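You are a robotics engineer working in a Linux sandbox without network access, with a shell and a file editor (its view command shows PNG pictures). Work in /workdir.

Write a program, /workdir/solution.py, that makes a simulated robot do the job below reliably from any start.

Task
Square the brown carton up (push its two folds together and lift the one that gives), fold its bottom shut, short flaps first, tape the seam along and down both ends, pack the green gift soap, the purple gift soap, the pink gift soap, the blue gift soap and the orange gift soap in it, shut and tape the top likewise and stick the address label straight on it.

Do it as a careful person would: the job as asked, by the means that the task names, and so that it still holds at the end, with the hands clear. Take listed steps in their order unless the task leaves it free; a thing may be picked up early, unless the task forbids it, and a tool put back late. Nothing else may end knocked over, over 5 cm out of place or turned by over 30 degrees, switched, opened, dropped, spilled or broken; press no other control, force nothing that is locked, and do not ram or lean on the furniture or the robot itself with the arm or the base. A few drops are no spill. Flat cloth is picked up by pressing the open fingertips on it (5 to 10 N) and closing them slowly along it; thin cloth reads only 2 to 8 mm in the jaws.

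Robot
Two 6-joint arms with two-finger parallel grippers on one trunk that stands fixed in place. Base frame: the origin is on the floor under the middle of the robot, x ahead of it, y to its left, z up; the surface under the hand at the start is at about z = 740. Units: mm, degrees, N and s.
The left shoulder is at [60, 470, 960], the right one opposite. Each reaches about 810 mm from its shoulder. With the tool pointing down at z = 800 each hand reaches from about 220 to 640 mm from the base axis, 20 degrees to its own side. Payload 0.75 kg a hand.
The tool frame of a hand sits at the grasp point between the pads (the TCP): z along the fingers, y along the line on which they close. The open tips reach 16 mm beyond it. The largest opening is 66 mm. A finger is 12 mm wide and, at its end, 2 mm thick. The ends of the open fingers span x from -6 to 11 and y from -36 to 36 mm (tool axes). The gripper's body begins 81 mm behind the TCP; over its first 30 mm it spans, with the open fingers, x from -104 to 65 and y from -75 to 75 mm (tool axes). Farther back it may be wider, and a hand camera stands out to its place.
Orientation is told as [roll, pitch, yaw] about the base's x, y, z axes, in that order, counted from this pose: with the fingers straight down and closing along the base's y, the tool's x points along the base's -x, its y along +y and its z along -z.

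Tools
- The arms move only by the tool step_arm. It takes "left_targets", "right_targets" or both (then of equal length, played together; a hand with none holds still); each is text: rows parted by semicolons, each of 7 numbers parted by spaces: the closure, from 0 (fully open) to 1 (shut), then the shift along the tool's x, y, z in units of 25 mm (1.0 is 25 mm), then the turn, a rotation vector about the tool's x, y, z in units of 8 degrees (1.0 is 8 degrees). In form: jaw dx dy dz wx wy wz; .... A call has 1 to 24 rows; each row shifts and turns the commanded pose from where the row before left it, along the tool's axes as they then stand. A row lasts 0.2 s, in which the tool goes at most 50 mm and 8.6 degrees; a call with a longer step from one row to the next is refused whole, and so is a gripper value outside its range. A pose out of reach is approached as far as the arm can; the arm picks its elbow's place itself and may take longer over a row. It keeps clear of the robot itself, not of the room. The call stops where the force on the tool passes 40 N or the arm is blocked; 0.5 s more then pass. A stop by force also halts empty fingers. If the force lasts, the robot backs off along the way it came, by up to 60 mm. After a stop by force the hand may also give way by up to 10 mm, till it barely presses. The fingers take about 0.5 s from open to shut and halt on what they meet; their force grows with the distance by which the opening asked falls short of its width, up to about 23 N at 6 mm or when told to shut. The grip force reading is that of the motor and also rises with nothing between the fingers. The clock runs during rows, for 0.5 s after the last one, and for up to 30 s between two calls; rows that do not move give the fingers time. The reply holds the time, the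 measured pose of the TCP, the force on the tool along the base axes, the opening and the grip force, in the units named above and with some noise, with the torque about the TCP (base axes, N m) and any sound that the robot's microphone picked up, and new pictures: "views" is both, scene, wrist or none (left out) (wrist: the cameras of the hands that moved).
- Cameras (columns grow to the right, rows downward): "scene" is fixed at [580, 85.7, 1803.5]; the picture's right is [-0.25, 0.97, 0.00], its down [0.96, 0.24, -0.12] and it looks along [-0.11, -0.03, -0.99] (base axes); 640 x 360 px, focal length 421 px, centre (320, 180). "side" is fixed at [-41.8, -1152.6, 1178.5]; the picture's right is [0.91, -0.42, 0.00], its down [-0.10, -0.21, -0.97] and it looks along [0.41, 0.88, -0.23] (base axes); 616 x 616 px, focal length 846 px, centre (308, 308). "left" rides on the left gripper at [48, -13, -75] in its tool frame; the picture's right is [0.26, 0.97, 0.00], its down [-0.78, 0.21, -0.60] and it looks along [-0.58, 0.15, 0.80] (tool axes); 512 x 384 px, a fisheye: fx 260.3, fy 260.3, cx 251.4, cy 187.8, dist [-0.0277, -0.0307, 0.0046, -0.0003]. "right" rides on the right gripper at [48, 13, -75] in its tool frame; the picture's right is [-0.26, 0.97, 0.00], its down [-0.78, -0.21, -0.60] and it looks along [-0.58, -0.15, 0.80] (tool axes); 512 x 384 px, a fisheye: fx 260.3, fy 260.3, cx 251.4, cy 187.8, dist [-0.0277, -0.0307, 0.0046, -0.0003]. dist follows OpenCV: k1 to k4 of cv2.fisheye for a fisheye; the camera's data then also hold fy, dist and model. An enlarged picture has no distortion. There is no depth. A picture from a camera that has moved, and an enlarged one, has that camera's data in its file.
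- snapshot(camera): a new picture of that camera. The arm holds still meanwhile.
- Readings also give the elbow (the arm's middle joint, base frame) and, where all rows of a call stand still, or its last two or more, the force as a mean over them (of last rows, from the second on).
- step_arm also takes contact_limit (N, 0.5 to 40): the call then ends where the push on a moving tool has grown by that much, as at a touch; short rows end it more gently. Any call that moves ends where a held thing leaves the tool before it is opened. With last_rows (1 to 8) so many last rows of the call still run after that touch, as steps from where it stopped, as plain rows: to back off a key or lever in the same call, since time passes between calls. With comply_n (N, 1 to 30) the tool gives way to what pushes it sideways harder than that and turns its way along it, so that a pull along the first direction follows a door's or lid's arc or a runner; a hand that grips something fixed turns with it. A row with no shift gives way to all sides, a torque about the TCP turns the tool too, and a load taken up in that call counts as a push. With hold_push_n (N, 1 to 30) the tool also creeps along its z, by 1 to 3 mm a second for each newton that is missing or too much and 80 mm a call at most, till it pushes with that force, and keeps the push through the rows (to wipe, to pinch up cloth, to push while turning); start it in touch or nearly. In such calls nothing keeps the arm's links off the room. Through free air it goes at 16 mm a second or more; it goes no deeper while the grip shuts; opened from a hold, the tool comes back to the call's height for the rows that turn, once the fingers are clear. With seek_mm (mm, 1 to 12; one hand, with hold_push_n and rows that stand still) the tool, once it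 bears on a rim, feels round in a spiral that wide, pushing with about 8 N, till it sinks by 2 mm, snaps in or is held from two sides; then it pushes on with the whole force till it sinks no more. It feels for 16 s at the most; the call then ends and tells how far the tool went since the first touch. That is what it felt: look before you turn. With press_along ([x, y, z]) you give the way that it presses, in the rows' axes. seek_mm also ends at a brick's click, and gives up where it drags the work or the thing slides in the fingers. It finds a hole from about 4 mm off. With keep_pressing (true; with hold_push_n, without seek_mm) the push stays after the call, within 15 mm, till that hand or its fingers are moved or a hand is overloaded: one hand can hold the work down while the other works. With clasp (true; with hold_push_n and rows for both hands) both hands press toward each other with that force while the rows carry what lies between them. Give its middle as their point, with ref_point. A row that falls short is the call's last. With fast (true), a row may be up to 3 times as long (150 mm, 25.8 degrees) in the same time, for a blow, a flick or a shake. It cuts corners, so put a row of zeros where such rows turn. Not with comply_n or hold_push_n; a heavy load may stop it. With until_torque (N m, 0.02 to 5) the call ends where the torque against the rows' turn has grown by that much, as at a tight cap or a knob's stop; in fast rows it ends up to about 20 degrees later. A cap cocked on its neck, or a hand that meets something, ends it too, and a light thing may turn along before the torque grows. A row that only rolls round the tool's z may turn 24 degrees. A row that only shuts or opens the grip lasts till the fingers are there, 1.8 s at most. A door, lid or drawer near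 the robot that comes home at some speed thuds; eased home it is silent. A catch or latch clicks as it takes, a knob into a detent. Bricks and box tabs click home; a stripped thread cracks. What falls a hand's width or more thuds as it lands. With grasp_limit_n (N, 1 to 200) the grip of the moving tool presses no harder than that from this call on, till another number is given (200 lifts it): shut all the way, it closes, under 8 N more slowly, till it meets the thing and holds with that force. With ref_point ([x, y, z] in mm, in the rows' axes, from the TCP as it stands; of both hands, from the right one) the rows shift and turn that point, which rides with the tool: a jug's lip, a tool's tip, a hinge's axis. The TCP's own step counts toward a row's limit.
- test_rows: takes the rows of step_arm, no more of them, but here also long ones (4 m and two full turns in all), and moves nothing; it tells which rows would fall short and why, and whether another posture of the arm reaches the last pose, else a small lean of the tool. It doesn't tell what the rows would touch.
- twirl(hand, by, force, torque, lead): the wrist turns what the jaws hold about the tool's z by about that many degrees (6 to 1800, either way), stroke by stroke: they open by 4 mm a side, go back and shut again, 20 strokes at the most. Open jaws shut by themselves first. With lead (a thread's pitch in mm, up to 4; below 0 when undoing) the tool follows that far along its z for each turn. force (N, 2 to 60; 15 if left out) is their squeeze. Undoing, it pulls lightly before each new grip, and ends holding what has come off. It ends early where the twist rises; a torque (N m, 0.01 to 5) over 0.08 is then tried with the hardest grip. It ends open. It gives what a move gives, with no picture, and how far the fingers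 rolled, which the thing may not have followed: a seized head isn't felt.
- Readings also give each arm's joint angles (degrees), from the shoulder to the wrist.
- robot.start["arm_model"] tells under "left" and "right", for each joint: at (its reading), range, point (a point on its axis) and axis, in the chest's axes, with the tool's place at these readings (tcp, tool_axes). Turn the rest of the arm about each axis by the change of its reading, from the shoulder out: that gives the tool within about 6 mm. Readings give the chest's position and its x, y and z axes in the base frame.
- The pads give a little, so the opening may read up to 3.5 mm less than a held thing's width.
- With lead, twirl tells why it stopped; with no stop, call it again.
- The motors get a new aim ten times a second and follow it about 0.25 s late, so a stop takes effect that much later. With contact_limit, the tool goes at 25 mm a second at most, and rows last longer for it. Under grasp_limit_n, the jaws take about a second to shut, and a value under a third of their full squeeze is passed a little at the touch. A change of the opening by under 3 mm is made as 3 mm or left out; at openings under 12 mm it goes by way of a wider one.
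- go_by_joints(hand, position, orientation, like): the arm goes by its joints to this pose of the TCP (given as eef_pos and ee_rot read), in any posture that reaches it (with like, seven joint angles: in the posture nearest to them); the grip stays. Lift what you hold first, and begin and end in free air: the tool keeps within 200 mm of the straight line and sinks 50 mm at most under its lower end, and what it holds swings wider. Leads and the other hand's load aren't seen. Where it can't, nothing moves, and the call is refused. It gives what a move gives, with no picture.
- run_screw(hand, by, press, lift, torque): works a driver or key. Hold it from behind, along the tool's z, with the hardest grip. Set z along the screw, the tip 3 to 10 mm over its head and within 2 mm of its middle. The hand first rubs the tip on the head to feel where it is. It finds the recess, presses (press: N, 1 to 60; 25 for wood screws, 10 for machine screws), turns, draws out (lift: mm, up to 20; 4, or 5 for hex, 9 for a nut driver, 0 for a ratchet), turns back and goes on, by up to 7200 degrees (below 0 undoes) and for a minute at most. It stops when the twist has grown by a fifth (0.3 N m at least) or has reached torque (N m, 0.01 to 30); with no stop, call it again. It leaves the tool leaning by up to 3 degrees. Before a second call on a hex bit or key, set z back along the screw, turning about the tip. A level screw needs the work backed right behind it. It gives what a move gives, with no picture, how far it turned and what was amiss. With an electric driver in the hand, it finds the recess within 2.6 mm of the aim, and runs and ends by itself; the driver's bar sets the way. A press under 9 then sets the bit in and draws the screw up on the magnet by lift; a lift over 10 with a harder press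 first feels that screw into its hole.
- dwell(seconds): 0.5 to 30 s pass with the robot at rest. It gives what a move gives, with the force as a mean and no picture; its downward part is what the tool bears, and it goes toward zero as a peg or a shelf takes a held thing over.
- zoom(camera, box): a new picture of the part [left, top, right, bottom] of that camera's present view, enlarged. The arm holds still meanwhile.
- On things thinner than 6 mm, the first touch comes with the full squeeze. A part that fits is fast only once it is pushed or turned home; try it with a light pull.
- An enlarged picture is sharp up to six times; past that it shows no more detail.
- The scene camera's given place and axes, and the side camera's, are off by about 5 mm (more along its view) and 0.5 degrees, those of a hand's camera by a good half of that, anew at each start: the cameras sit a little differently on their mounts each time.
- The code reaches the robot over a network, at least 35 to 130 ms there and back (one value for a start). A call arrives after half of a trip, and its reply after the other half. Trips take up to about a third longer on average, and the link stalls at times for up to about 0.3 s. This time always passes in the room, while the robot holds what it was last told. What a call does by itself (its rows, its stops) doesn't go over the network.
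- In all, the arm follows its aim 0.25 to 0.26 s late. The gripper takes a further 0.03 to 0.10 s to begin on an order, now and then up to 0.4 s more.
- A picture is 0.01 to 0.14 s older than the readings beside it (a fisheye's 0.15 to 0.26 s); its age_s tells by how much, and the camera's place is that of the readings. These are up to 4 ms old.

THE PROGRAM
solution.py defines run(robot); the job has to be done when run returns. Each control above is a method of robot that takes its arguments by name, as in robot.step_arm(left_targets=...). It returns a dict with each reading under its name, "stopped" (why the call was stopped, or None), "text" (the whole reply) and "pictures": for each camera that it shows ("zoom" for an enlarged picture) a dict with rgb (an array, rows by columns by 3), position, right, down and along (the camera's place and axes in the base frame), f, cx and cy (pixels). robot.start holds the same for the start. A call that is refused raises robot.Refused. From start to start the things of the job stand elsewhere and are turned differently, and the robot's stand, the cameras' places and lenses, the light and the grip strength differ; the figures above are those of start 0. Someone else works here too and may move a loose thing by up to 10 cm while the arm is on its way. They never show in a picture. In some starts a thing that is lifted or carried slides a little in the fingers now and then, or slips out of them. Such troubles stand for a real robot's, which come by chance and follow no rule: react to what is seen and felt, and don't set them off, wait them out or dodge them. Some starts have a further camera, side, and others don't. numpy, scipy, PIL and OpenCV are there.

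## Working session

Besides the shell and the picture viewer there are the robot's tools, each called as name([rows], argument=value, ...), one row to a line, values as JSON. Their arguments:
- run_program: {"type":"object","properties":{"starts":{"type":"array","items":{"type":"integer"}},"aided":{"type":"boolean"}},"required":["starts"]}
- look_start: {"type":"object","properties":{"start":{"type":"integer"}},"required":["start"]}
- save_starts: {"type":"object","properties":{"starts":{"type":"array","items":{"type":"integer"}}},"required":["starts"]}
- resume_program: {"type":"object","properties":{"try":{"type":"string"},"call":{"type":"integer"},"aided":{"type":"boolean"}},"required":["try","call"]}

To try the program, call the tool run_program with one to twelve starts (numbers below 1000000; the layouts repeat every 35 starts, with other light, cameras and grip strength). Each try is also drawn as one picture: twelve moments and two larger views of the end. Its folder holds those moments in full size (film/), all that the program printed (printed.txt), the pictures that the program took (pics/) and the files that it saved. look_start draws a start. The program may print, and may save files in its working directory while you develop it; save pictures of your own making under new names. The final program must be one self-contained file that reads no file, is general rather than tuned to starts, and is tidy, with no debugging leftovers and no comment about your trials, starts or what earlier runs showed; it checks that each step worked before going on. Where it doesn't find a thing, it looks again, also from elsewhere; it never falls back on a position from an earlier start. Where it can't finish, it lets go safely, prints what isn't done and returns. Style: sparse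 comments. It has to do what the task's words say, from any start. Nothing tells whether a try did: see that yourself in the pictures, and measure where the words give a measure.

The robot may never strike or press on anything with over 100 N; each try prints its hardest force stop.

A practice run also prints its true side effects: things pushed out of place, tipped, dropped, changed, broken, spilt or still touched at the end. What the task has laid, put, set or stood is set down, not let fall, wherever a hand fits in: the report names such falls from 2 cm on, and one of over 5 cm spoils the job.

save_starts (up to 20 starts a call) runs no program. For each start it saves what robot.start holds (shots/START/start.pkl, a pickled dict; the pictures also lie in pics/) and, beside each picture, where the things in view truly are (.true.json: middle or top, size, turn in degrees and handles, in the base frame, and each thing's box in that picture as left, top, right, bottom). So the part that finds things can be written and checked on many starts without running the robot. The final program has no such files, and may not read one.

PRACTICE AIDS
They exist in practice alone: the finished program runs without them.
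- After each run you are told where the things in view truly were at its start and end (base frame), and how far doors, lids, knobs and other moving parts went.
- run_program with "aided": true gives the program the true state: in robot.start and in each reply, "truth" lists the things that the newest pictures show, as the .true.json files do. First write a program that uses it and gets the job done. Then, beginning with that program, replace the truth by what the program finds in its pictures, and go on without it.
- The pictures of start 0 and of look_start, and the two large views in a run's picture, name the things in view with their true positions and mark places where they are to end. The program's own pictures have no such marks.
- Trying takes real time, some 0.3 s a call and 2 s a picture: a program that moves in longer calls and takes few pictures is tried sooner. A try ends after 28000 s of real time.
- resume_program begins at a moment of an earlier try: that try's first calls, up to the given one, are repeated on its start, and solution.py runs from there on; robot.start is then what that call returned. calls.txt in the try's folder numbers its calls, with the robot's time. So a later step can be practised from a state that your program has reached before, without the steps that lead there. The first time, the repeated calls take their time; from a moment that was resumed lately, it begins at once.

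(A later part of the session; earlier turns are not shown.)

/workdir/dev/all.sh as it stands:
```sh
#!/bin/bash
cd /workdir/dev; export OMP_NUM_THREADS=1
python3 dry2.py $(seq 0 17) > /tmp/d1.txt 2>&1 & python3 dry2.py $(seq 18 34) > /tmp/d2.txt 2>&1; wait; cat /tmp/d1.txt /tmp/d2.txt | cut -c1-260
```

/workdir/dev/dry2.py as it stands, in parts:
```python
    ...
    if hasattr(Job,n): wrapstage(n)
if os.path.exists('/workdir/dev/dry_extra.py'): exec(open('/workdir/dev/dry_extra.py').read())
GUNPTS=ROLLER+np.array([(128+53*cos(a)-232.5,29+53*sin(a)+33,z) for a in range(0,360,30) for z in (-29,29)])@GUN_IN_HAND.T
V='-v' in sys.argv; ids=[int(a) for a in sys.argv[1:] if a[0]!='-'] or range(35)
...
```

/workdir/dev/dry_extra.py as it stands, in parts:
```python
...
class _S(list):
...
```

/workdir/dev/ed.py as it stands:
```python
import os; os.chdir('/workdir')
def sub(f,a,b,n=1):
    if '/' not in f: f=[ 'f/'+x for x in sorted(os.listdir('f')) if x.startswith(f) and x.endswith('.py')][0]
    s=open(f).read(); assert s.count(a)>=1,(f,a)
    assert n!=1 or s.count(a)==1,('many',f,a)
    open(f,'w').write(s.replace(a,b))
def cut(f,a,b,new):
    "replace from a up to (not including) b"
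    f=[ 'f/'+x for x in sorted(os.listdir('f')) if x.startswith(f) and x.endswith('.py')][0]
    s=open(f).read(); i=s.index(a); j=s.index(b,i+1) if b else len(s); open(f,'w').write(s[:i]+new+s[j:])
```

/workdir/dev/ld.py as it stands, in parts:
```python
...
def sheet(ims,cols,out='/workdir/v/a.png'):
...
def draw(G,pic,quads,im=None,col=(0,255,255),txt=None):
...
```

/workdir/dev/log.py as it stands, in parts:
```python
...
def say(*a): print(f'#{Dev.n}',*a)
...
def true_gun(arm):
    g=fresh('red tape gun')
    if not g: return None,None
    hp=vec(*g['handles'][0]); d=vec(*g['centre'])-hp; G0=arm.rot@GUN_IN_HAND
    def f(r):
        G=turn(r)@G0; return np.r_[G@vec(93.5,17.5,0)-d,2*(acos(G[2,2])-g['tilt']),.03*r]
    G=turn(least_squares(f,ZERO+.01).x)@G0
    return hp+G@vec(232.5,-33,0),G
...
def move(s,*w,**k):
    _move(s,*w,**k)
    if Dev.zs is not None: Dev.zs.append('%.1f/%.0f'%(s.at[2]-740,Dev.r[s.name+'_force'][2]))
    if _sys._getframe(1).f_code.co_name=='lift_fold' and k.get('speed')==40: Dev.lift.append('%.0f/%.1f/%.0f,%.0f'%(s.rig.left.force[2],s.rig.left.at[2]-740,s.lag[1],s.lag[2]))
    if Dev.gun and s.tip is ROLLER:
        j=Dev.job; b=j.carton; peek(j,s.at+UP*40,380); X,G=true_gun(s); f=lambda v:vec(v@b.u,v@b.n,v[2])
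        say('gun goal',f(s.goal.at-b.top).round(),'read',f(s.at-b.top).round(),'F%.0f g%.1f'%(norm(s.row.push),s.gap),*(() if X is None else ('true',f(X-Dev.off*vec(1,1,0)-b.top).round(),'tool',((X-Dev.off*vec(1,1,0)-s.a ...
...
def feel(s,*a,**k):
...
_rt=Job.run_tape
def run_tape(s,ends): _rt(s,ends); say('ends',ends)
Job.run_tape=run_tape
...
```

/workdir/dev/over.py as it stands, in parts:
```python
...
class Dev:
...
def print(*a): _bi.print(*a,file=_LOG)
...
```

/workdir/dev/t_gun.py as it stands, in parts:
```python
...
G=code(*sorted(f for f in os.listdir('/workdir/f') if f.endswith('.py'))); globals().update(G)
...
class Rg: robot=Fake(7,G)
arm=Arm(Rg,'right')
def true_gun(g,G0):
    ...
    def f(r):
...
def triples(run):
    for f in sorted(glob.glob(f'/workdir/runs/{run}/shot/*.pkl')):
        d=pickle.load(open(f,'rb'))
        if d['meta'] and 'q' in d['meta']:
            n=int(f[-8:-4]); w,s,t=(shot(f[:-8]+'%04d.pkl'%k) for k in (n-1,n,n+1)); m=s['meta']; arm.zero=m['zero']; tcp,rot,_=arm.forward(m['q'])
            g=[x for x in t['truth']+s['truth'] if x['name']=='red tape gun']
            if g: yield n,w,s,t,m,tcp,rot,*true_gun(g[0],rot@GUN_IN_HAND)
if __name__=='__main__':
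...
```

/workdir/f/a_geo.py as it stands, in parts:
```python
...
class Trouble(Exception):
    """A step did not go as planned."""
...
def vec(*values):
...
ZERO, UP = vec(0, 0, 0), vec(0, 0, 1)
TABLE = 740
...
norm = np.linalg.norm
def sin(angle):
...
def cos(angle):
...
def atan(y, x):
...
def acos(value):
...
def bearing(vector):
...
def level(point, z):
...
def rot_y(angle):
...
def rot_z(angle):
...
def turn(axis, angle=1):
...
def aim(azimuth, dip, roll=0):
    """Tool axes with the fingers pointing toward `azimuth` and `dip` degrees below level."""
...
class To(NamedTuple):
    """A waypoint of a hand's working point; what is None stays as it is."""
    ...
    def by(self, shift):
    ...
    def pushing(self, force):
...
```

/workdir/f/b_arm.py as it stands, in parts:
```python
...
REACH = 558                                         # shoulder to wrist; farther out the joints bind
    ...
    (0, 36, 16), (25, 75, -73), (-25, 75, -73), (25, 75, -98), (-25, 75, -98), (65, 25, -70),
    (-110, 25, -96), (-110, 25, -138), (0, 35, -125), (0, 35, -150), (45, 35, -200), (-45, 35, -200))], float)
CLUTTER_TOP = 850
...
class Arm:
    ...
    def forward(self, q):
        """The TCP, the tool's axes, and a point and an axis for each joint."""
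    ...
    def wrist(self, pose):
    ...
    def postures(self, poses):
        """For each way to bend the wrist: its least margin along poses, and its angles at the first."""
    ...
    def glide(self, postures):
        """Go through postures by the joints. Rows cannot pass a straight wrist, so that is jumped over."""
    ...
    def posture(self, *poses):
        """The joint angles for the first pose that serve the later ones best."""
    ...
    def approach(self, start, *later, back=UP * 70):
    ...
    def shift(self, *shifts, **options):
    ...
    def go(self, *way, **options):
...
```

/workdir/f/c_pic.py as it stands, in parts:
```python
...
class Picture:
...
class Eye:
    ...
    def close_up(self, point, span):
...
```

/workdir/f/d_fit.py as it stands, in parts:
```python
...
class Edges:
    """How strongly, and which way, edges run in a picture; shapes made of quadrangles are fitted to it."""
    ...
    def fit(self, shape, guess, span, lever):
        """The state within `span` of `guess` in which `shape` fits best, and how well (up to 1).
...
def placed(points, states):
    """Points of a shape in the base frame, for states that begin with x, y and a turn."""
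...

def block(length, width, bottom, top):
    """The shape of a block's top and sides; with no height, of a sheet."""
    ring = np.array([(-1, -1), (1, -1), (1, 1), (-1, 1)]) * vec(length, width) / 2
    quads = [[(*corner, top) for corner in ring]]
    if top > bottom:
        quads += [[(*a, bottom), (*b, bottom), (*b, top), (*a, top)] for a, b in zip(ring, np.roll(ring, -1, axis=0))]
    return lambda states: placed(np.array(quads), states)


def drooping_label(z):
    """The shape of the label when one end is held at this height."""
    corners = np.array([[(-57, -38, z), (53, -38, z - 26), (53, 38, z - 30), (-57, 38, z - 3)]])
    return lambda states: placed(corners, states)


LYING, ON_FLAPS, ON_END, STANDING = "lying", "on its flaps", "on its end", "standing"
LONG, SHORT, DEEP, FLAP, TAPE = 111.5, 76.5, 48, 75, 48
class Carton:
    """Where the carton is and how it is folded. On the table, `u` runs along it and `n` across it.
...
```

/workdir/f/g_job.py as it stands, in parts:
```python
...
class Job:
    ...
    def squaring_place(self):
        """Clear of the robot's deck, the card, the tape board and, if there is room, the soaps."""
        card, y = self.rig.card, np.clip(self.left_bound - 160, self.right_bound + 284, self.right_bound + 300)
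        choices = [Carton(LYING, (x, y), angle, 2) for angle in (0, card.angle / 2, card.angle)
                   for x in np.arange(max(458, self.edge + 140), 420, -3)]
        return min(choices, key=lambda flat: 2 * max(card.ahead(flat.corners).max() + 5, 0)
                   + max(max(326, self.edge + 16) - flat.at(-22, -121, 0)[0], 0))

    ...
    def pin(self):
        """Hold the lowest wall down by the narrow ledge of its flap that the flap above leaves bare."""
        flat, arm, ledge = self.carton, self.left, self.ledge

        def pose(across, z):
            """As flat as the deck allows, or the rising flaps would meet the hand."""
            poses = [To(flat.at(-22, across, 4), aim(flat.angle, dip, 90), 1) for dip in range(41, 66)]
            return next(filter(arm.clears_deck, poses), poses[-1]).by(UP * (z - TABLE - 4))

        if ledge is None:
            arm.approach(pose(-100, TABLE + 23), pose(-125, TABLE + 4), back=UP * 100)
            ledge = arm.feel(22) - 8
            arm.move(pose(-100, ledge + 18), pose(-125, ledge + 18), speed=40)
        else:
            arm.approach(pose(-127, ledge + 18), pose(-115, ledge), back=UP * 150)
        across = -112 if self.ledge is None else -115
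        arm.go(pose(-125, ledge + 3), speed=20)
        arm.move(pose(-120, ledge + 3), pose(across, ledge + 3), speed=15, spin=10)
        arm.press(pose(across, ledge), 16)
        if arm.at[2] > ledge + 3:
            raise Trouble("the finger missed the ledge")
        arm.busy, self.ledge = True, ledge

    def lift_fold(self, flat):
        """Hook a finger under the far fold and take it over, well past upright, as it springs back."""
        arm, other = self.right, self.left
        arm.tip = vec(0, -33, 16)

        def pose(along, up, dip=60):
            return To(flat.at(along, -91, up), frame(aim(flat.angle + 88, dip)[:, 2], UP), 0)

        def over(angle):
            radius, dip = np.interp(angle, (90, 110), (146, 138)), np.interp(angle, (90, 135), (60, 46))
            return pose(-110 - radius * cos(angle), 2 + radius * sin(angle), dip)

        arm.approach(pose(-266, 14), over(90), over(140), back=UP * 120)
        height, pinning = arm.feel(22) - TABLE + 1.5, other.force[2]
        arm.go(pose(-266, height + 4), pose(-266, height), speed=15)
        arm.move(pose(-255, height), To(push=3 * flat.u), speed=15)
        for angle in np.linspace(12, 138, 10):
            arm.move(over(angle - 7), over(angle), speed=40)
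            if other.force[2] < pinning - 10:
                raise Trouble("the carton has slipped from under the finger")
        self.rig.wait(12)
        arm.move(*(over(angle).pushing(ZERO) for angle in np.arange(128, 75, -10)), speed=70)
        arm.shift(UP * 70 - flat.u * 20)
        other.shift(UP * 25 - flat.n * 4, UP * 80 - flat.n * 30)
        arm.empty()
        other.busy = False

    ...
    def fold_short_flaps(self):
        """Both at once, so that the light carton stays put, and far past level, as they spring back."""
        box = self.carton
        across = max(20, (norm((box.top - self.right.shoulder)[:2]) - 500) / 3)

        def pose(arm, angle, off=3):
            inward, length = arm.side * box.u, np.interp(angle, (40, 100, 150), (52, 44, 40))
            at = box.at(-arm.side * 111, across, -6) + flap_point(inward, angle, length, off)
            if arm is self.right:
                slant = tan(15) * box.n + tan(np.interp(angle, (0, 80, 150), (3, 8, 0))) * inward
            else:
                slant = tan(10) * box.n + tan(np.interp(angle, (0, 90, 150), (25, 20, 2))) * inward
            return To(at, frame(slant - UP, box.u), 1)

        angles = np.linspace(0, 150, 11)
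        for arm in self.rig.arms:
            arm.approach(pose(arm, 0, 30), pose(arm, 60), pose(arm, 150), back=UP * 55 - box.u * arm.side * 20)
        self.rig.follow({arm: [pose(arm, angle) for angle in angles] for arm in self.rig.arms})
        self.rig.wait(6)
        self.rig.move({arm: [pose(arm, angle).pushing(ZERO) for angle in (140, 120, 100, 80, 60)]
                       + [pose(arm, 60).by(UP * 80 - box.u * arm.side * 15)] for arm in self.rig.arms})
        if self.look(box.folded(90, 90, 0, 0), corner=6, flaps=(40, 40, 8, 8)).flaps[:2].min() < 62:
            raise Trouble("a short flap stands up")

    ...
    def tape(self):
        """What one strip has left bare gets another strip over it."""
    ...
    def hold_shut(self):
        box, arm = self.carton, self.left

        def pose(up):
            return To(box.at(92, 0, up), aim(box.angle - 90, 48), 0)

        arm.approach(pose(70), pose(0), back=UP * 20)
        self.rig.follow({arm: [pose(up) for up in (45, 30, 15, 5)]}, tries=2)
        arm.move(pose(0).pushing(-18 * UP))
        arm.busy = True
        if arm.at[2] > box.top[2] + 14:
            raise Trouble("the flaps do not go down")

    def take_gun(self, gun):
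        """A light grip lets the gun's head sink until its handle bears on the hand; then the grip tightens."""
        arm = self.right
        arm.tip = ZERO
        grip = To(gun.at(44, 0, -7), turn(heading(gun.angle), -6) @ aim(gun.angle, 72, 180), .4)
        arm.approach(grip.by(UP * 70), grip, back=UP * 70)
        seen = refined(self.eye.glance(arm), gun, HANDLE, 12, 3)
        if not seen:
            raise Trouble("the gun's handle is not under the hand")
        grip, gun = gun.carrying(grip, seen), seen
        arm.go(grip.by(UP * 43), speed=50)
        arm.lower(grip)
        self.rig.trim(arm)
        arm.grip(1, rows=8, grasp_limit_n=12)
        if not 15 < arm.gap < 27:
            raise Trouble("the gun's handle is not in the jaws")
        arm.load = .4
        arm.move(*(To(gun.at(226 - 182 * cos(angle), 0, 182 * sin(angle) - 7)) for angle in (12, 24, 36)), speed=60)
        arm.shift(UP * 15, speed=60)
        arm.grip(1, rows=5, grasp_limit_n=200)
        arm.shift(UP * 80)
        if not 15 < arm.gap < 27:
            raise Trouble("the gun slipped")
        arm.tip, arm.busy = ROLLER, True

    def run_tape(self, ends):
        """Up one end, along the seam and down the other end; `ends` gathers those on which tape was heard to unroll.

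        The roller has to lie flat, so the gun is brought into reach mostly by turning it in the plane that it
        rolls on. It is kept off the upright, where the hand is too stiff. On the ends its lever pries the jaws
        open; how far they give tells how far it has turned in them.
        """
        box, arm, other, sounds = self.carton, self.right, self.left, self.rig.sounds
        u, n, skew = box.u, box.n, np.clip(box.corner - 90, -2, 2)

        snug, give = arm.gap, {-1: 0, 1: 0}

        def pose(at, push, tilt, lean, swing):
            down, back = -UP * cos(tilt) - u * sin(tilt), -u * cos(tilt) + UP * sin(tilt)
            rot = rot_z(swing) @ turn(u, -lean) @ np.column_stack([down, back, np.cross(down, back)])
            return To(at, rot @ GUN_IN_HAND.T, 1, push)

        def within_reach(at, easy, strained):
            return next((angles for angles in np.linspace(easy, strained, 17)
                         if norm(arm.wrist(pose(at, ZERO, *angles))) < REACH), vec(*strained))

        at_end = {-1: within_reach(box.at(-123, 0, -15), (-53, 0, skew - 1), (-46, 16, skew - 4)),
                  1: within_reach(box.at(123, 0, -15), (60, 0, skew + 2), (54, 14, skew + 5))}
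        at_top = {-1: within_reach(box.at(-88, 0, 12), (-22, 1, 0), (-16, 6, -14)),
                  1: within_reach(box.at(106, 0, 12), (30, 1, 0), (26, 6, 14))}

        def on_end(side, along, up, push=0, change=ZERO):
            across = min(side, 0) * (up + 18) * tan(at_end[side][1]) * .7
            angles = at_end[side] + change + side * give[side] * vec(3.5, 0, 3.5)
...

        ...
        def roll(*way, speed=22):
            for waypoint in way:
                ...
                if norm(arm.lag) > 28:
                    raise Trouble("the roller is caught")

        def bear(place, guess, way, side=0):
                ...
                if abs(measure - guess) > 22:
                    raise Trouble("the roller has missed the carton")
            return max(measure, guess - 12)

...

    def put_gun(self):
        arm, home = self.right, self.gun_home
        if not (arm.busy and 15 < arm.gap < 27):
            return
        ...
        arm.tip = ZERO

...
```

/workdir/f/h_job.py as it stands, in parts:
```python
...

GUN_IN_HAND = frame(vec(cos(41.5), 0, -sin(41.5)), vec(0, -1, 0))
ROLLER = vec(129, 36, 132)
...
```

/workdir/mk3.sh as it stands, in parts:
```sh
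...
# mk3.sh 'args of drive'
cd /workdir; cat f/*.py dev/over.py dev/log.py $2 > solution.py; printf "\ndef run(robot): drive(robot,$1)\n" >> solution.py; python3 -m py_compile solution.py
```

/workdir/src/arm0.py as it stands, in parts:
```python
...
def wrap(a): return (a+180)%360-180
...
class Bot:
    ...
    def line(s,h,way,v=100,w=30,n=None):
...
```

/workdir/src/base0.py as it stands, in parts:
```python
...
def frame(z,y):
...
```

View /workdir/v/a.png

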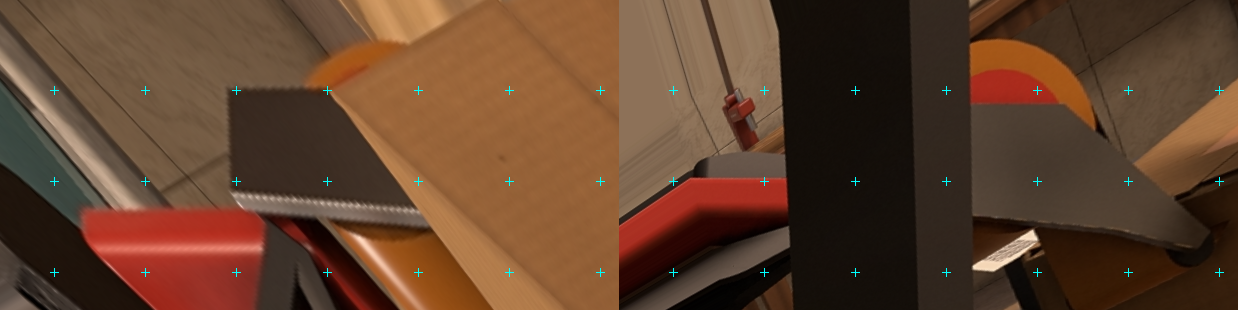

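```bash
cd /workdir && cat > dev/t_gun2.py <<'E'
from t_gun import *
def prism(outline,low,high,sides=True):
    return [[(*a,low),(*b,low),(*b,high),(*a,high)] for a,b in zip(outline,np.roll(outline,-1,axis=0))]
def disc(r,z,inner):
    P=[vec(cos(a),sin(a)) for a in range(0,361,24)]; c=vec(128,27)
    return [[(*c+r*a,z),(*c+r*b,z),(*c+inner*b,z),(*c+inner*a,z)] for a,b in zip(P,P[1:])]
H=[(-60,-10.5),(69,-10.5),(69,10.5),(-60,10.5)]
Q=np.array(prism(H,-15,15)+[[(*p,15) for p in H],[(*p,-15) for p in H]]+disc(53,24,52.8)+disc(53,-24,52.8)+[[(72,-14,-29),(240,-34,-29),(163,43,-29),(72,43,-29)]],float)
def shape_at(tcp,rot):
    def shape(S):
        R=rot@Rotation.from_euler('yx',S[:,:2],True).as_matrix()@GUN_IN_HAND
        return np.einsum('sij,qkj->sqki',R,Q+vec(-44,0,11))+(tcp+S[:,2:])[:,None,None]
    return shape
def undist(w,f=260):
    K=np.array([[w['f'],0,w['cx']],[0,w['fy'],w['cy']],[0,0,1]]); P=np.array([[f,0,300],[0,f,240],[0,0,1.]])
    im=cv2.fisheye.undistortImage(w['rgb'],K,np.array(w['dist']),None,P,(480,480)); return dict(w,rgb=im,f=f,cx=300,cy=240)
ims=[]
for n,w,s,t,m,tcp,rot,hp,R in triples('118_start42'):
    true=Rotation.from_matrix(rot.T@R@GUN_IN_HAND.T).as_euler('yxz',True)
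    p=Picture(s,m['error']); sh=shape_at(tcp,rot); a,sa=Edges(p,tcp).fit(sh,vec(0,true[1],0,0,0),vec(20,3,5,5,0),vec(2,2,1,1,1))
    rt,rr,_=arm.forward(m['q']-arm.zero); pw=Picture(undist(w)); sw=shape_at(rt,rr); b,sb=Edges(pw,rt+rr@vec(40,0,40)).fit(sw,vec(0,true[1],0,0,0),vec(20,5,5,5,5),vec(1.5,1.5,1,1,1))
    print(n,true,a,'%.2f'%sa,b,'%.2f'%sb)
    if n in (233,265,325,341): ims+=[cv2.resize(draw(G,p,sh(a[None])[0]),(640,360)),cv2.resize(draw(G,pw,sw(b[None])[0]),(360,360))]
sheet([np.hstack(ims[i:i+2])[:,130:] for i in range(0,8,2)],2)
E
cd dev; python3 t_gun2.py | sed 's/\. / /g; s/\.\]/]/g; s/  */ /g'
```

```text
233 [-0.7 0.5 0.8] [-0.9 -1.9 1.5 -1.4 0 ] 0.48 [-0.4 -0.4 2.1 -3.3 -3.1] 0.17
241 [ 2.4 3 -9.1] [ 2.9 0 -1.1 0.9 0 ] 0.40 [-4.6 6.2 1.5 1.8 -3.7] 0.12
249 [ 3.3 1.8 -10.6] [ 4.6 -1.2 -0.3 -0.7 0 ] 0.38 [-4 6.4 1.7 2.5 -4 ] 0.12
257 [ 4 1.5 -11.9] [ 3.9 -1.5 -1.3 1.2 0 ] 0.44 [-2.5 6.5 1 -0.5 -4.1] 0.10
265 [ 4.8 0.4 -13.8] [ 5.2 -2.6 -0.4 -0.7 0 ] 0.50 [-0.4 5.4 1.2 1.8 -5 ] 0.09
273 [ 3.2 1.1 -5.1] [ 3.6 -1.9 -2.2 -0.5 0 ] 0.37 [ 3.7 2.1 5 -1.3 -2.5] 0.14
281 [ 3.6 -5.1 3.9] [ 1 -8.1 -2.8 -0.2 0 ] 0.36 [-1 -6.8 1 -3 -5 ] 0.11
289 [ 2.5 -4.4 5.1] [ 0.5 -7.4 -3 -0.6 0 ] 0.36 [-3.1 -6.7 4.5 -0.5 -5 ] 0.11
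301 [ 1.5 2.2 10.7] [-0.2 0.8 -2.5 -2.2 0 ] 0.32 [-3.4 -2.7 -2.4 2.3 -0.9] 0.07
309 [ 4.6 0.9 -0.1] [ 3.3 -0.2 1.6 -0.7 0 ] 0.17 [ 5.2 -0.4 4.4 -4.2 -1.9] 0.13
317 [ 5.1 0.2 -0.5] [-4.2 3.2 -2.9 -5 0 ] 0.20 [ 2.8 0.2 3 -5 -0.2] 0.14
325 [ 4.7 0.5 -0.6] [ 8.3 -2.5 -5 1.5 0 ] 0.31 [ 3.1 -0.5 4.5 -4.9 0.8] 0.15
333 [14.2 1.9 17.8] [16.6 1.5 -4.7 -2.5 0 ] 0.28 [ 6.4 2.6 -3.1 4.4 1.6] 0.07
341 [14.4 4.2 14.1] [20 2.1 -4.2 -1.8 0 ] 0.23 [-0.2 4 -3.5 0.4 2.4] 0.08
349 [15.3 1.7 17.8] [18.8 2 -3.9 -3.6 0 ] 0.29 [ 4.5 3.3 -0.1 5 1.3] 0.07
357 [16.2 2.4 18.9] [19.5 1.3 -3.8 -2.9 0 ] 0.27 [4.5 3.3 0.7 5 0.2] 0.07
365 [16.6 2.1 19.2] [20 4.7 -5 -4.7 0 ] 0.18 [-20 4.4 -2.3 3.9 5 ] 0.10
```

View /workdir/v/a.png

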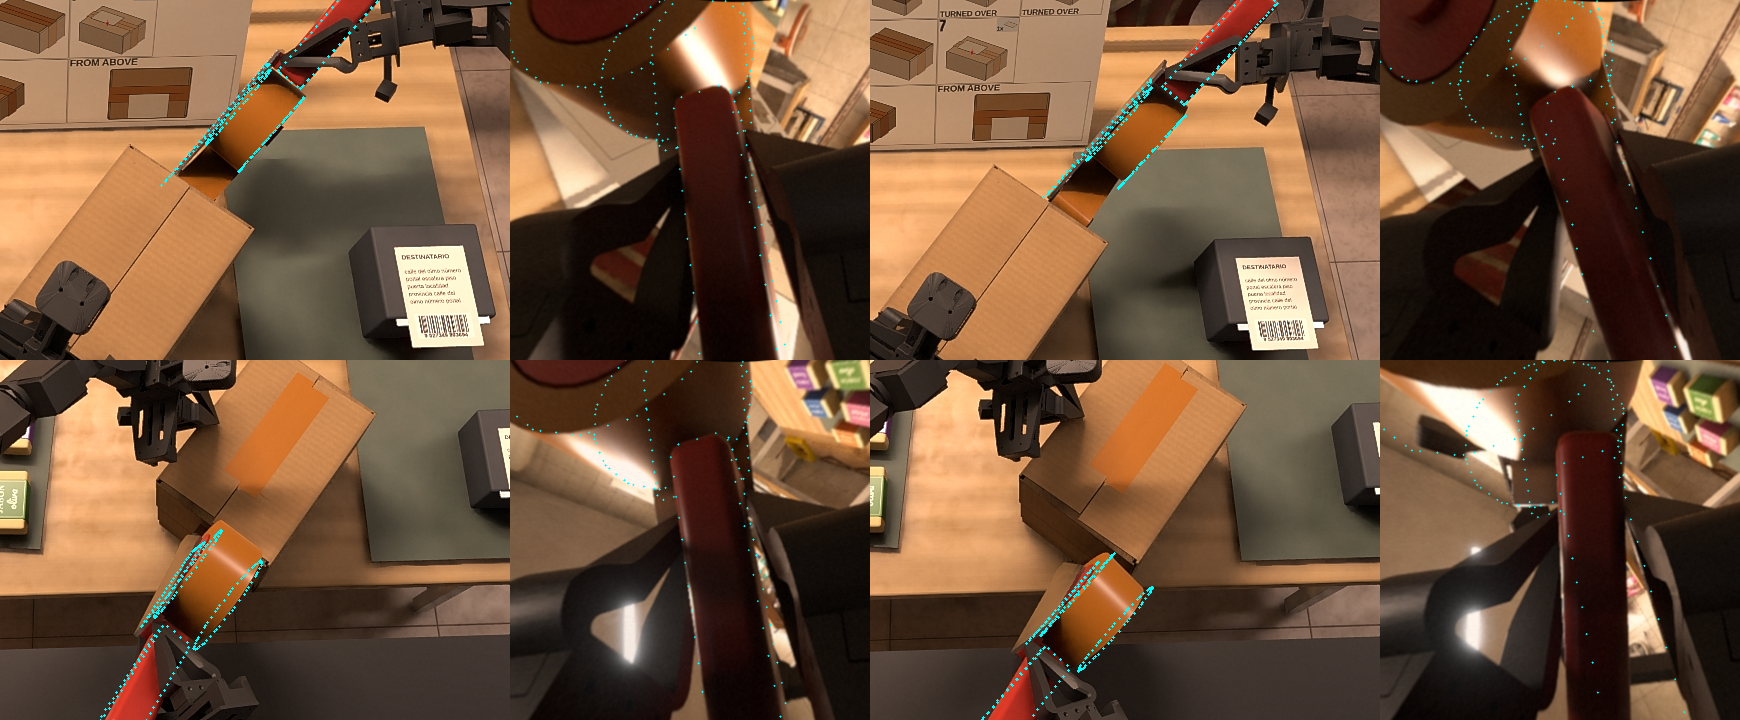

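```bash
cd /workdir && cat > dev/t_gun2.py <<'E'
from t_gun import *
import time
def prism(outline,low,high):
    return [[(*a,low),(*b,low),(*b,high),(*a,high)] for a,b in zip(outline,np.roll(outline,-1,axis=0))]
ring=[(128+53*cos(a),27+53*sin(a)) for a in range(0,360,30)]
H=[(-60,-10.5),(69,-10.5),(69,10.5),(-60,10.5)]; plate=[[(72,-14,-29),(240,-34,-29),(163,43,-29),(72,43,-29)]]
QS=[np.array(q,float) for q in (prism(H,-15,15)+prism(ring,-24,24)+plate,prism(H,-15,15)+prism(ring,-24,24),prism(H,-15,15)+prism(ring,-24,-23.9)+prism(ring,23.9,24)+plate)]
def shape_at(tcp,rot,Q):
    def shape(S):
        R=rot@Rotation.from_euler('yz',S[:,:2],True).as_matrix()@GUN_IN_HAND
        return np.einsum('sij,qkj->sqki',R,Q+vec(-44,0,11))+(tcp+S[:,2:])[:,None,None]
    return shape
for n,w,s,t,m,tcp,rot,hp,R in triples(sys.argv[1]):
    true=Rotation.from_matrix(rot.T@R@GUN_IN_HAND.T).as_euler('yzx',True); b=Carton(ON_FLAPS,m['box'],m['box'][2]); f=lambda v:vec(v@b.u,v@b.n,v[2]).round()
    X=hp+R@vec(232.5,-33,0)-m['off']*vec(1,1,0); p=Picture(s,m['error']); print(n,true.round(),end=' ')
    for Q in QS:
        t0=time.time(); a,sa=Edges(p,tcp).fit(shape_at(tcp,rot,Q),vec(5,true[1]+2,0,0,0),vec(16,5,4,4,0),vec(2,2,1,1,1))
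        print('|',(a[:2]-true[:2]).round(),f(shape_at(tcp,rot,vec(232.5,-33,0)[None,None])(a[None])[0,0,0]-X),'%.2f'%sa,end=' ')
    print('%.1f'%(time.time()-t0))
E
cd dev; python3 t_gun2.py 118_start42 | sed 's/\. / /g; s/\.\]/]/g; s/  */ /g; s/\[ /[/g'
```

```text
233 [-1 1 0] | [-0 -2] [-0 0 -2] 0.58 | [-0 -1] [0 0 -0] 0.57 | [-0 -3] [-3 1 -4] 0.56 0.2
241 [2 -9 3] | [1 2] [6 -2 10] 0.58 | [1 2] [6 -3 11] 0.55 | [1 4] [7 -3 14] 0.63 0.3
249 [3 -11 2] | [1 1] [3 -1 6] 0.60 | [1 2] [4 -1 10] 0.60 | [1 1] [4 -1 6] 0.66 0.3
257 [4 -12 2] | [1 3] [5 -3 10] 0.61 | [1 3] [5 -3 10] 0.56 | [2 5] [10 -3 14] 0.64 0.3
265 [5 -14 0] | [1 5] [6 -2 12] 0.62 | [1 3] [4 -1 8] 0.53 | [1 7] [11 -1 16] 0.62 0.3
273 [3 -5 1] | [0 -0] [2 -2 4] 0.52 | [0 -0] [1 -2 4] 0.43 | [-0 -1] [-2 -1 3] 0.50 0.3
281 [3 4 -5] | [-1 -3] [-14 4 -7] 0.37 | [-1 -3] [-13 4 -7] 0.30 | [-1 -3] [-12 3 -6] 0.35 0.3
289 [2 5 -4] | [-0 -3] [-12 1 -6] 0.37 | [-0 -3] [-11 1 -6] 0.30 | [-0 -3] [-12 1 -6] 0.36 0.2
301 [2 11 2] | [-0 -3] [0 -11 3] 0.33 | [-0 -3] [0 -11 3] 0.28 | [0 -1] [5 -11 5] 0.33 0.2
309 [5 -0 1] | [-1 0] [-1 0 2] 0.21 | [-3 0] [-2 6 2] 0.26 | [-0 1] [1 -2 2] 0.19 0.3
317 [5 -0 0] | [-5 4] [9 11 -1] 0.29 | [-5 4] [8 11 -1] 0.27 | [-6 7] [20 21 -2] 0.28 0.3
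325 [5 -1 1] | [0 2] [2 -3 0] 0.43 | [1 -0] [-1 -7 4] 0.40 | [-0 1] [1 -4 2] 0.38 0.2
333 [15 18 2] | [-1 1] [3 -2 1] 0.33 | [0 -0] [0 -7 2] 0.34 | [-1 2] [4 -1 1] 0.32 0.3
341 [15 14 4] | [1 6] [23 -6 -11] 0.34 | [3 -1] [8 -20 -0] 0.33 | [5 -3] [4 -28 2] 0.31 0.3
349 [16 18 2] | [1 -2] [-1 -14 5] 0.35 | [1 -2] [-2 -13 5] 0.35 | [1 3] [11 -6 -1] 0.32 0.3
357 [17 19 3] | [-2 1] [3 -3 3] 0.36 | [1 -2] [-1 -12 5] 0.33 | [-2 1] [4 -3 2] 0.34 0.2
365 [17 19 2] | [1 -0] [3 -12 4] 0.48 | [-0 0] [5 -7 4] 0.43 | [1 -0] [4 -12 4] 0.41 0.3
```

```bash
cd /workdir && cat > f/f_gun.py <<'E'
# ------------------------------------------------------------------------------------ the tape gun

GUN_IN_HAND = frame(vec(cos(41.5), 0, -sin(41.5)), vec(0, -1, 0))
GUN_GRIP, ROLLER = vec(44, 0, -11), vec(231, -34, 0)        # from the middle of the handle
GUN_FACES = np.array(prism([(-60, -10.5), (69, -10.5), (69, 10.5), (-60, 10.5)], -15, 15)
                     + prism([(128 + 53 * cos(angle), 27 + 53 * sin(angle)) for angle in range(0, 360, 30)], -24, 24)
                     + [[(72, -14, -29), (240, -34, -29), (163, 43, -29), (72, 43, -29)]])
GUN_CARRY = vec(10, 0, 90, 0, 60, -60)
FIRST_END, SEAM, LAST_END = -1, 0, 1
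TOUCHING, CLEAR = 12, 28


class Gun:
    """The tape gun in a hand, whose working point is the roller.

    Its long lever makes it nod in the jaws and pries them open; the camera and their gap tell how far.
    The roller has to lie flat, so the gun is brought into reach mostly by turning it in the plane that it
    rolls on. It is kept off the upright, where the hand is too stiff.
    """

    # For each face: the place that is hardest to reach; tilt, lean and swing at ease and when stretched; pushes.
    FACES = {FIRST_END: (-10, (-51, 0, -1), (-47, 16, -4), (5, 7, 8)),
             SEAM: (-94, (-22, 1, -1), (-16, 6, -10), (5, 7, 8)),
             LAST_END: (-12, (64, 0, 2), (54, 14, 5), (6.5, 8, 9))}

    def __init__(self, arm, eye, box):
        self.arm, self.eye, self.box, self.sounds = arm, eye, box, arm.rig.sounds
        self.snug, self.angles = arm.gap, {}
        self.believe(np.zeros(5))
        for face in self.FACES:
            self.choose_angles(face)

    def believe(self, state):
        """The state is the turn about the tool's y and z, and a shift."""
        self.state, self.axes = state, rot_z(state[1]) @ rot_y(state[0]) @ GUN_IN_HAND
        self.arm.tip = self.axes @ (ROLLER - GUN_GRIP) + state[2:] @ self.arm.rot

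    def pried(self):
        return 8.3 * np.sqrt(max(self.arm.gap - self.snug - .15, 0))

    def see(self, face):
        """Find the gun in the hand; give how far the roller is beside the seam's line."""
        def shape(states):
            axes = rot @ Rotation.from_euler("yz", states[:, :2], True).as_matrix() @ GUN_IN_HAND
            return np.einsum("sij,qkj->sqki", axes, GUN_FACES - GUN_GRIP) + (tcp + states[:, 2:])[:, None, None]

        if not 15 < self.arm.gap < 30:
            raise Trouble("the gun slipped")
        tcp, rot, _ = self.arm.forward(self.arm.q)
        pry, doubt = (self.state[1], 2) if face else (0, self.pried() + 3)
        edges = Edges(self.eye.close_up(tcp + rot @ self.arm.tip / 4, 360), tcp)
        state, score = edges.fit(shape, vec(self.state[0], pry, 0, 0, 0), vec(15, doubt, 4, 4, 0), vec(2, 2, 1, 1, 1))
        if score > .25:
            self.believe(state)
        return abs((self.arm.at - self.box.top) @ self.box.n)

    def pose(self, at, tilt, lean, swing):
        u = self.box.u
        down, back = -UP * cos(tilt) - u * sin(tilt), -u * cos(tilt) + UP * sin(tilt)
        rot = rot_z(swing) @ turn(u, -lean) @ np.column_stack([down, back, np.cross(down, back)])
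        return To(at, rot @ self.axes.T, 1, ZERO)

    def on(self, face, along, off=None, push=0):
        """The roller's axle `off` from a face, or as far from it as it is now."""
        box = self.box
        at, out = (box.at(face * (LONG + 2), 0, along), face * box.u) if face else (box.at(along, 0, 0), UP)
        if off is None:
            off = (self.arm.at - at) @ out
            if abs(off - TOUCHING) > 22:
                raise Trouble("the roller has missed the carton")
        return self.pose(at + out * off, *self.angles[face]).pushing(-push * out)

    def choose_angles(self, face):
        along, easy, stretched, _ = self.FACES[face]
        for angles in np.linspace(easy, stretched, 17):
            self.angles[face] = angles + vec(0, 0, abs(face) * np.clip(self.box.corner - 90, -2, 2))
            if norm(self.arm.wrist(self.on(face, along, TOUCHING))) < REACH:
                break

    def roll(self, *way):
        for waypoint in way:
            self.arm.move(waypoint, speed=25, spin=15)
            if norm(self.arm.lag) > 28:
                raise Trouble("the roller is caught")

    def land(self, face, along, push):
        """Once down, the roller does not slide sideways, so it is lifted to be set right."""
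        arm = self.arm
        for _ in range(3):
            if self.see(face) < 7 and arm.row.push.any():
                return
            self.choose_angles(face)
            arm.move(self.on(face, along, CLEAR)._replace(rot=None))
            arm.go(self.on(face, along, CLEAR))
            self.roll(self.on(face, along, TOUCHING))
            for share in (.5, 1, 1, 1):
                arm.move(self.on(face, along, push=push * share), To(), speed=25, spin=15)
                if face:
                    self.believe(np.r_[self.state[0], face * self.pried(), self.state[2:]])

    def stroke(self, face, first, last, rips):
        """Roll along a face, harder each time, until the tape has been heard to unroll that often."""
        for count, push in enumerate(self.FACES[face][-1]):
            if count:
                self.arm.move(self.on(face, last, CLEAR), self.on(face, first, CLEAR))
            self.sounds.clear()
            self.land(face, first, push)
            self.roll(*(self.on(face, along, push=push) for along in ((first + last) / 2, last)))
            if self.sounds.count("rip") >= rips:
                return True
        return False

    def bring(self):
        way = [self.on(SEAM, -160, 60), self.on(FIRST_END, -40, CLEAR), self.on(LAST_END, -55, CLEAR)]
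        self.arm.glide([GUN_CARRY, self.arm.postures(way)[0][1]])
        self.arm.move(self.pose(self.box.at(-150, 0, 0), *self.angles[FIRST_END] + vec(12, 0, 0)),
                      self.on(FIRST_END, -46, CLEAR))

    def over_first_edge(self):
        self.arm.move(self.on(FIRST_END, 0, CLEAR - 6), self.on(FIRST_END, CLEAR + 6, CLEAR - 8),
                      self.on(SEAM, -94, CLEAR + 4), speed=60)

    def over_last_edge(self):
        self.arm.move(self.on(SEAM, 102, CLEAR + 4))
        self.see(SEAM)
        self.choose_angles(LAST_END)
        self.arm.move(self.pose(self.box.at(118, 0, CLEAR), 25, 4, 0), self.on(LAST_END, 12, CLEAR),
                      self.on(LAST_END, -12, CLEAR), speed=60)

    def cut(self):
        """Tip the blade into the tape, and lift the gun away."""
        arm, pressing = self.arm, self.arm.goal
        self.sounds.clear()
        for tilt in (44, 39, 34):
            if "snap" not in self.sounds:
                self.roll(self.pose(pressing.at, tilt, *self.angles[LAST_END][1:]).pushing(pressing.push))
        arm.shift(self.box.u * 30, speed=30)
        arm.shift(UP * 130)


E
python3 - <<'E'
import sys; sys.path.insert(0,'dev')
from ed import *
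cut('g','    def run_tape(','    def put_gun(','''    def run_tape(self, ends):
        """Up one end, along the seam and down the other end; `ends` gathers those that have taken the tape."""
        box, other, brace = self.carton, self.left, self.brace()
        gun = Gun(self.right, self.eye, box)
        gun.bring()
        if gun.stroke(FIRST_END, -46, -2, 0 if FIRST_END in ends else 2):
            ends.add(FIRST_END)
        gun.over_first_edge()
        if not gun.stroke(SEAM, -94, 30, 4):
            raise Trouble("the tape does not stick to the flaps")
        other.move(To(push=ZERO), To(box.at(105, 20, 45)), To(jaw=1))
        other.glide([other.posture(brace.by(box.u * 40 + box.n * 12 + UP * 45), brace)])
        other.go(brace.by(UP * 20))
        other.move(brace.pushing(-20 * UP), speed=30)
        gun.stroke(SEAM, 30, 102, 2)
        gun.over_last_edge()
        if gun.stroke(LAST_END, -12, -60, 0 if LAST_END in ends else 2):
            ends.add(LAST_END)
        gun.cut()
        self.rig.move({other: [brace.by(UP * 40).pushing(ZERO), brace.by(UP * 130 + box.u * 60 + box.n * 40)],
                       self.right: [gun.pose(box.at(0, 0, 90), 0, 5, 0)]})
        other.busy = False

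''')
sub('g','arm.tip, arm.busy = ROLLER, True','arm.busy = True')
sub('g','if not (arm.busy and 15 < arm.gap < 27):','if not (arm.busy and arm.gap > 15):')
cut('h','GUN_IN_HAND =','SLOTS =','')
cut('d','def block(','def drooping_label','''def prism(outline, bottom, top):
    return [[(*a, bottom), (*b, bottom), (*b, top), (*a, top)] for a, b in zip(outline, np.roll(outline, -1, axis=0))]


def block(length, width, bottom, top):
    """The shape of a block's top and sides; with no height, of a sheet."""
    ring = np.array([(-1, -1), (1, -1), (1, 1), (-1, 1)]) * vec(length, width) / 2
    quads = [[(*corner, top) for corner in ring]] + (prism(ring, bottom, top) if top > bottom else [])
    return lambda states: placed(np.array(quads), states)


''')
# squaring
sub('g','self.right_bound + 284, self.right_bound + 300','self.right_bound + 290, self.right_bound + 300')
sub('g','max(458, self.edge + 140)','max(470, self.edge + 140)')
cut('g','        def pose(across, z):','        if ledge is None:','''        def pose(across, z):
            """As flat as the deck allows, or the rising flaps would meet the hand."""
            poses = [To(flat.at(-22, across, -6 * (across > -118)), aim(flat.angle, dip, 90), 1) for dip in range(41, 66)]
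            return To(level(poses[0].at, z), next(filter(arm.clears_deck, poses), poses[-1]).rot, 1)

''')
sub('a','(0, 35, -125), (0, 35, -150), (45, 35, -200), (-45, 35, -200))], float)','(-45, 35, -200), *((36, 35, -back) for back in range(125, 201, 15)))], float)')
sub('g','''            radius, dip = np.interp(angle, (90, 110), (146, 138)), np.interp(angle, (90, 135), (60, 46))''','''            radius, dip = np.interp(angle, (85, 120), (146, 130)), np.interp(angle, (90, 135), (60, 46))''')
cut('g','        arm.approach(pose(-266, 14)','        for angle in np.linspace(12, 138','''        arm.approach(pose(-271, 18), over(90), over(140), back=UP * 120)
        for along in (-271, -279, -264):
            arm.go(pose(along, 18), speed=30)
            height, pinning = arm.feel(26) - TABLE + 1.5, other.force[2]
            if height < 9:
                break
            arm.move(pose(along, 18))
        else:
            raise Trouble("the finger finds no bare table beside the fold")
        arm.go(pose(along, height + 4), pose(along, height), speed=15)
        arm.move(pose(-255, height), To(push=3 * flat.u), speed=15)
''')
sub('g','flaps[:2].min() < 62','flaps[:2].min() < 50')
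sub('dev/log.py','s.tip is ROLLER','norm(s.tip)>100')
sub('dev/log.py','G0=arm.rot@GUN_IN_HAND','G0=arm.rot@Dev.held.axes')
open('dev/log.py','a').write('''
_see=Gun.see; _bel=Gun.believe; _fit=Edges.fit
def fit(s,*a): r=_fit(s,*a); Dev.score=r[1]; return r
Edges.fit=fit
def believe(s,st): Dev.held=s; _bel(s,st)
def see(s,face):
    Dev.meta=dict(q=s.arm.q,zero=s.arm.zero,error=s.eye.error,box=s.box.state,off=Dev.off,gap=s.arm.gap-s.snug,face=face); r=_see(s,face); Dev.meta=None
    b=s.box; f=lambda v:vec(v@b.u,v@b.n,v[2]); X,G=true_gun(s.arm)
    say('see',face,s.state[:4].round(),'%.2f'%Dev.score,'at',f(s.arm.at-b.top).round(),'F%.0f g%.1f'%(norm(s.arm.row.push),s.arm.gap),*(() if X is None else ('true',f(X-Dev.off*vec(1,1,0)-b.top).round(),Rotation.from_matrix(s.arm.rot.T@G@GUN_IN_HAND.T).as_euler('yzx',True).round(),'tilt %.0f lean %.0f swing %.0f'%(atan(-f(G[:,0])[0],-G[2,0]),acos(G[2,2])-90,wrap(bearing(G[:,2])-b.angle+180))))); return r
Gun.see=see; Gun.believe=believe
_st=Gun.stroke
def stroke(s,*a): r=_st(s,*a); say('stroke',a,r); return r
Gun.stroke=stroke
''')
sub('dev/dry2.py',"GUNPTS=ROLLER+np.array([(128+53*cos(a)-232.5,29+53*sin(a)+33,z) for a in range(0,360,30) for z in (-29,29)])@GUN_IN_HAND.T","GUNPTS=(GUN_FACES.reshape(-1,3)-GUN_GRIP)@GUN_IN_HAND.T")
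open('dev/dry_extra.py','a').write('''
_S.count=lambda s,x:9
PRY,NOD=map(float,os.environ.get('GUN','0 0').split())
def _see(s,face):
    s.believe(vec(NOD*(face>0 or NOD<0),s.state[1]*abs(face),0,0,0)); return 0
Gun.see=_see; Gun.pried=lambda s:PRY
''')
E
sed -i 's/ GUN_IN_HAND)$/ GUN_IN_HAND)/' dev/t_gun.py; dev/all.sh | sed 's/| near.*lift_fold\([0-9]*\).*lay_label[0-9]*/n\1/; s/| near.*lay_label[0-9]*//' | paste - - | cut -c1-230
```

```text
0 t381  | | near lift_fold19 fold_short_24 FAIL run_tape: the tape does not stick to the flaps	1 t388  | | near lift_fold19 fold_short_25 FAIL run_tape: the tape does not stick to the flaps
2 t384  | | near lift_fold19 fold_short_24 FAIL run_tape: the tape does not stick to the flaps	3 t379  | | near lift_fold19 fold_short_21 FAIL run_tape: the tape does not stick to the flaps
4 t379  | | near lift_fold19 fold_short_21 FAIL run_tape: the tape does not stick to the flaps	5 t382  | | near lift_fold19 fold_short_23 FAIL run_tape: the tape does not stick to the flaps
6 t385  | | near lift_fold19 FAIL run_tape: the tape does not stick to the flaps	7 t376  | | near lift_fold20 fold_short_21 FAIL run_tape: the tape does not stick to the flaps
8 t378  | | near lift_fold19 fold_short_21 FAIL run_tape: the tape does not stick to the flaps	9 t383  | | near lift_fold19 fold_short_26 FAIL run_tape: the tape does not stick to the flaps
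10 t387  | | near lift_fold19 fold_short_27 FAIL run_tape: the tape does not stick to the flaps	11 t378  | | near lift_fold19 fold_short_21 FAIL run_tape: the tape does not stick to the flaps
12 t384  | | near lift_fold19 fold_short_27 FAIL run_tape: the tape does not stick to the flaps	13 t387  | | near lift_fold19 fold_short_27 FAIL run_tape: the tape does not stick to the flaps
14 t378  | | near lift_fold19 fold_short_21 FAIL run_tape: the tape does not stick to the flaps	15 t385 pin.l:deck-0 | | near lift_fold19 fold_short_25 FAIL run_tape: the tape does not stick to the flaps
16 t378 pin.l:deck-0 | | near lift_fold19 fold_short_21 FAIL run_tape: the tape does not stick to the flaps	17 t377  | | near lift_fold19 fold_short_21 FAIL run_tape: the tape does not stick to the flaps
18 t384  | | near lift_fold19 fold_short_23 FAIL run_tape: the tape does not stick to the flaps	19 t374  | | near lift_fold20 fold_short_19 FAIL run_tape: the tape does not stick to the flaps
20 t381  | | near lift_fold19 fold_short_26 FAIL run_tape: the tape does not stick to the flaps	21 t381  | | near lift_fold19 fold_short_21 FAIL run_tape: the tape does not stick to the flaps
22 t381  | | near lift_fold19 fold_short_21 FAIL run_tape: the tape does not stick to the flaps	23 t378  | | near lift_fold19 fold_short_21 FAIL run_tape: the tape does not stick to the flaps
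24 t384  | | near lift_fold19 fold_short_21 FAIL run_tape: the tape does not stick to the flaps	25 t381 pin.l:deck-0 | | near lift_fold19 fold_short_21 FAIL run_tape: the tape does not stick to the flaps
26 t378  | | near lift_fold20 fold_short_20 FAIL run_tape: the tape does not stick to the flaps	27 t389 pin.l:deck-3 lift_fold.l:deck-8 | | near lift_fold19 fold_short_25 FAIL run_tape: the tape does not stick to the flaps
28 t387 put_gun.r:m2 | | near lift_fold19 FAIL run_tape: the tape does not stick to the flaps	29 t386 pin.l:deck-4 lift_fold.l:deck-20 | | near lift_fold7 fold_short_25 FAIL run_tape: the tape does not stick to the flaps
30 t383 pin.l:deck-0 | | near lift_fold19 fold_short_21 FAIL run_tape: the tape does not stick to the flaps	31 t380  | | near lift_fold19 fold_short_21 FAIL run_tape: the tape does not stick to the flaps
32 t382 pin.l:deck-3 lift_fold.l:deck-9 | | near lift_fold19 fold_short_21 FAIL run_tape: the tape does not stick to the flaps	33 t381  | | near lift_fold20 fold_short_17 FAIL run_tape: the tape does not stick to the flaps
34 t383 pin.l:deck-0 | | near lift_fold19 fold_short_26 FAIL run_tape: the tape does not stick to the flaps	Traceback (most recent call last):
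  File "<stdin>", line 51, in <module>
  File "/workdir/dev/ed.py", line 4, in sub
    s=open(f).read(); assert s.count(a)>=1,(f,a)
                             ^^^^^^^^^^^^^
AssertionError: ('f/a_geo.py', '(0, 35, -125), (0, 35, -150), (45, 35, -200), (-45, 35, -200))], float)')
```

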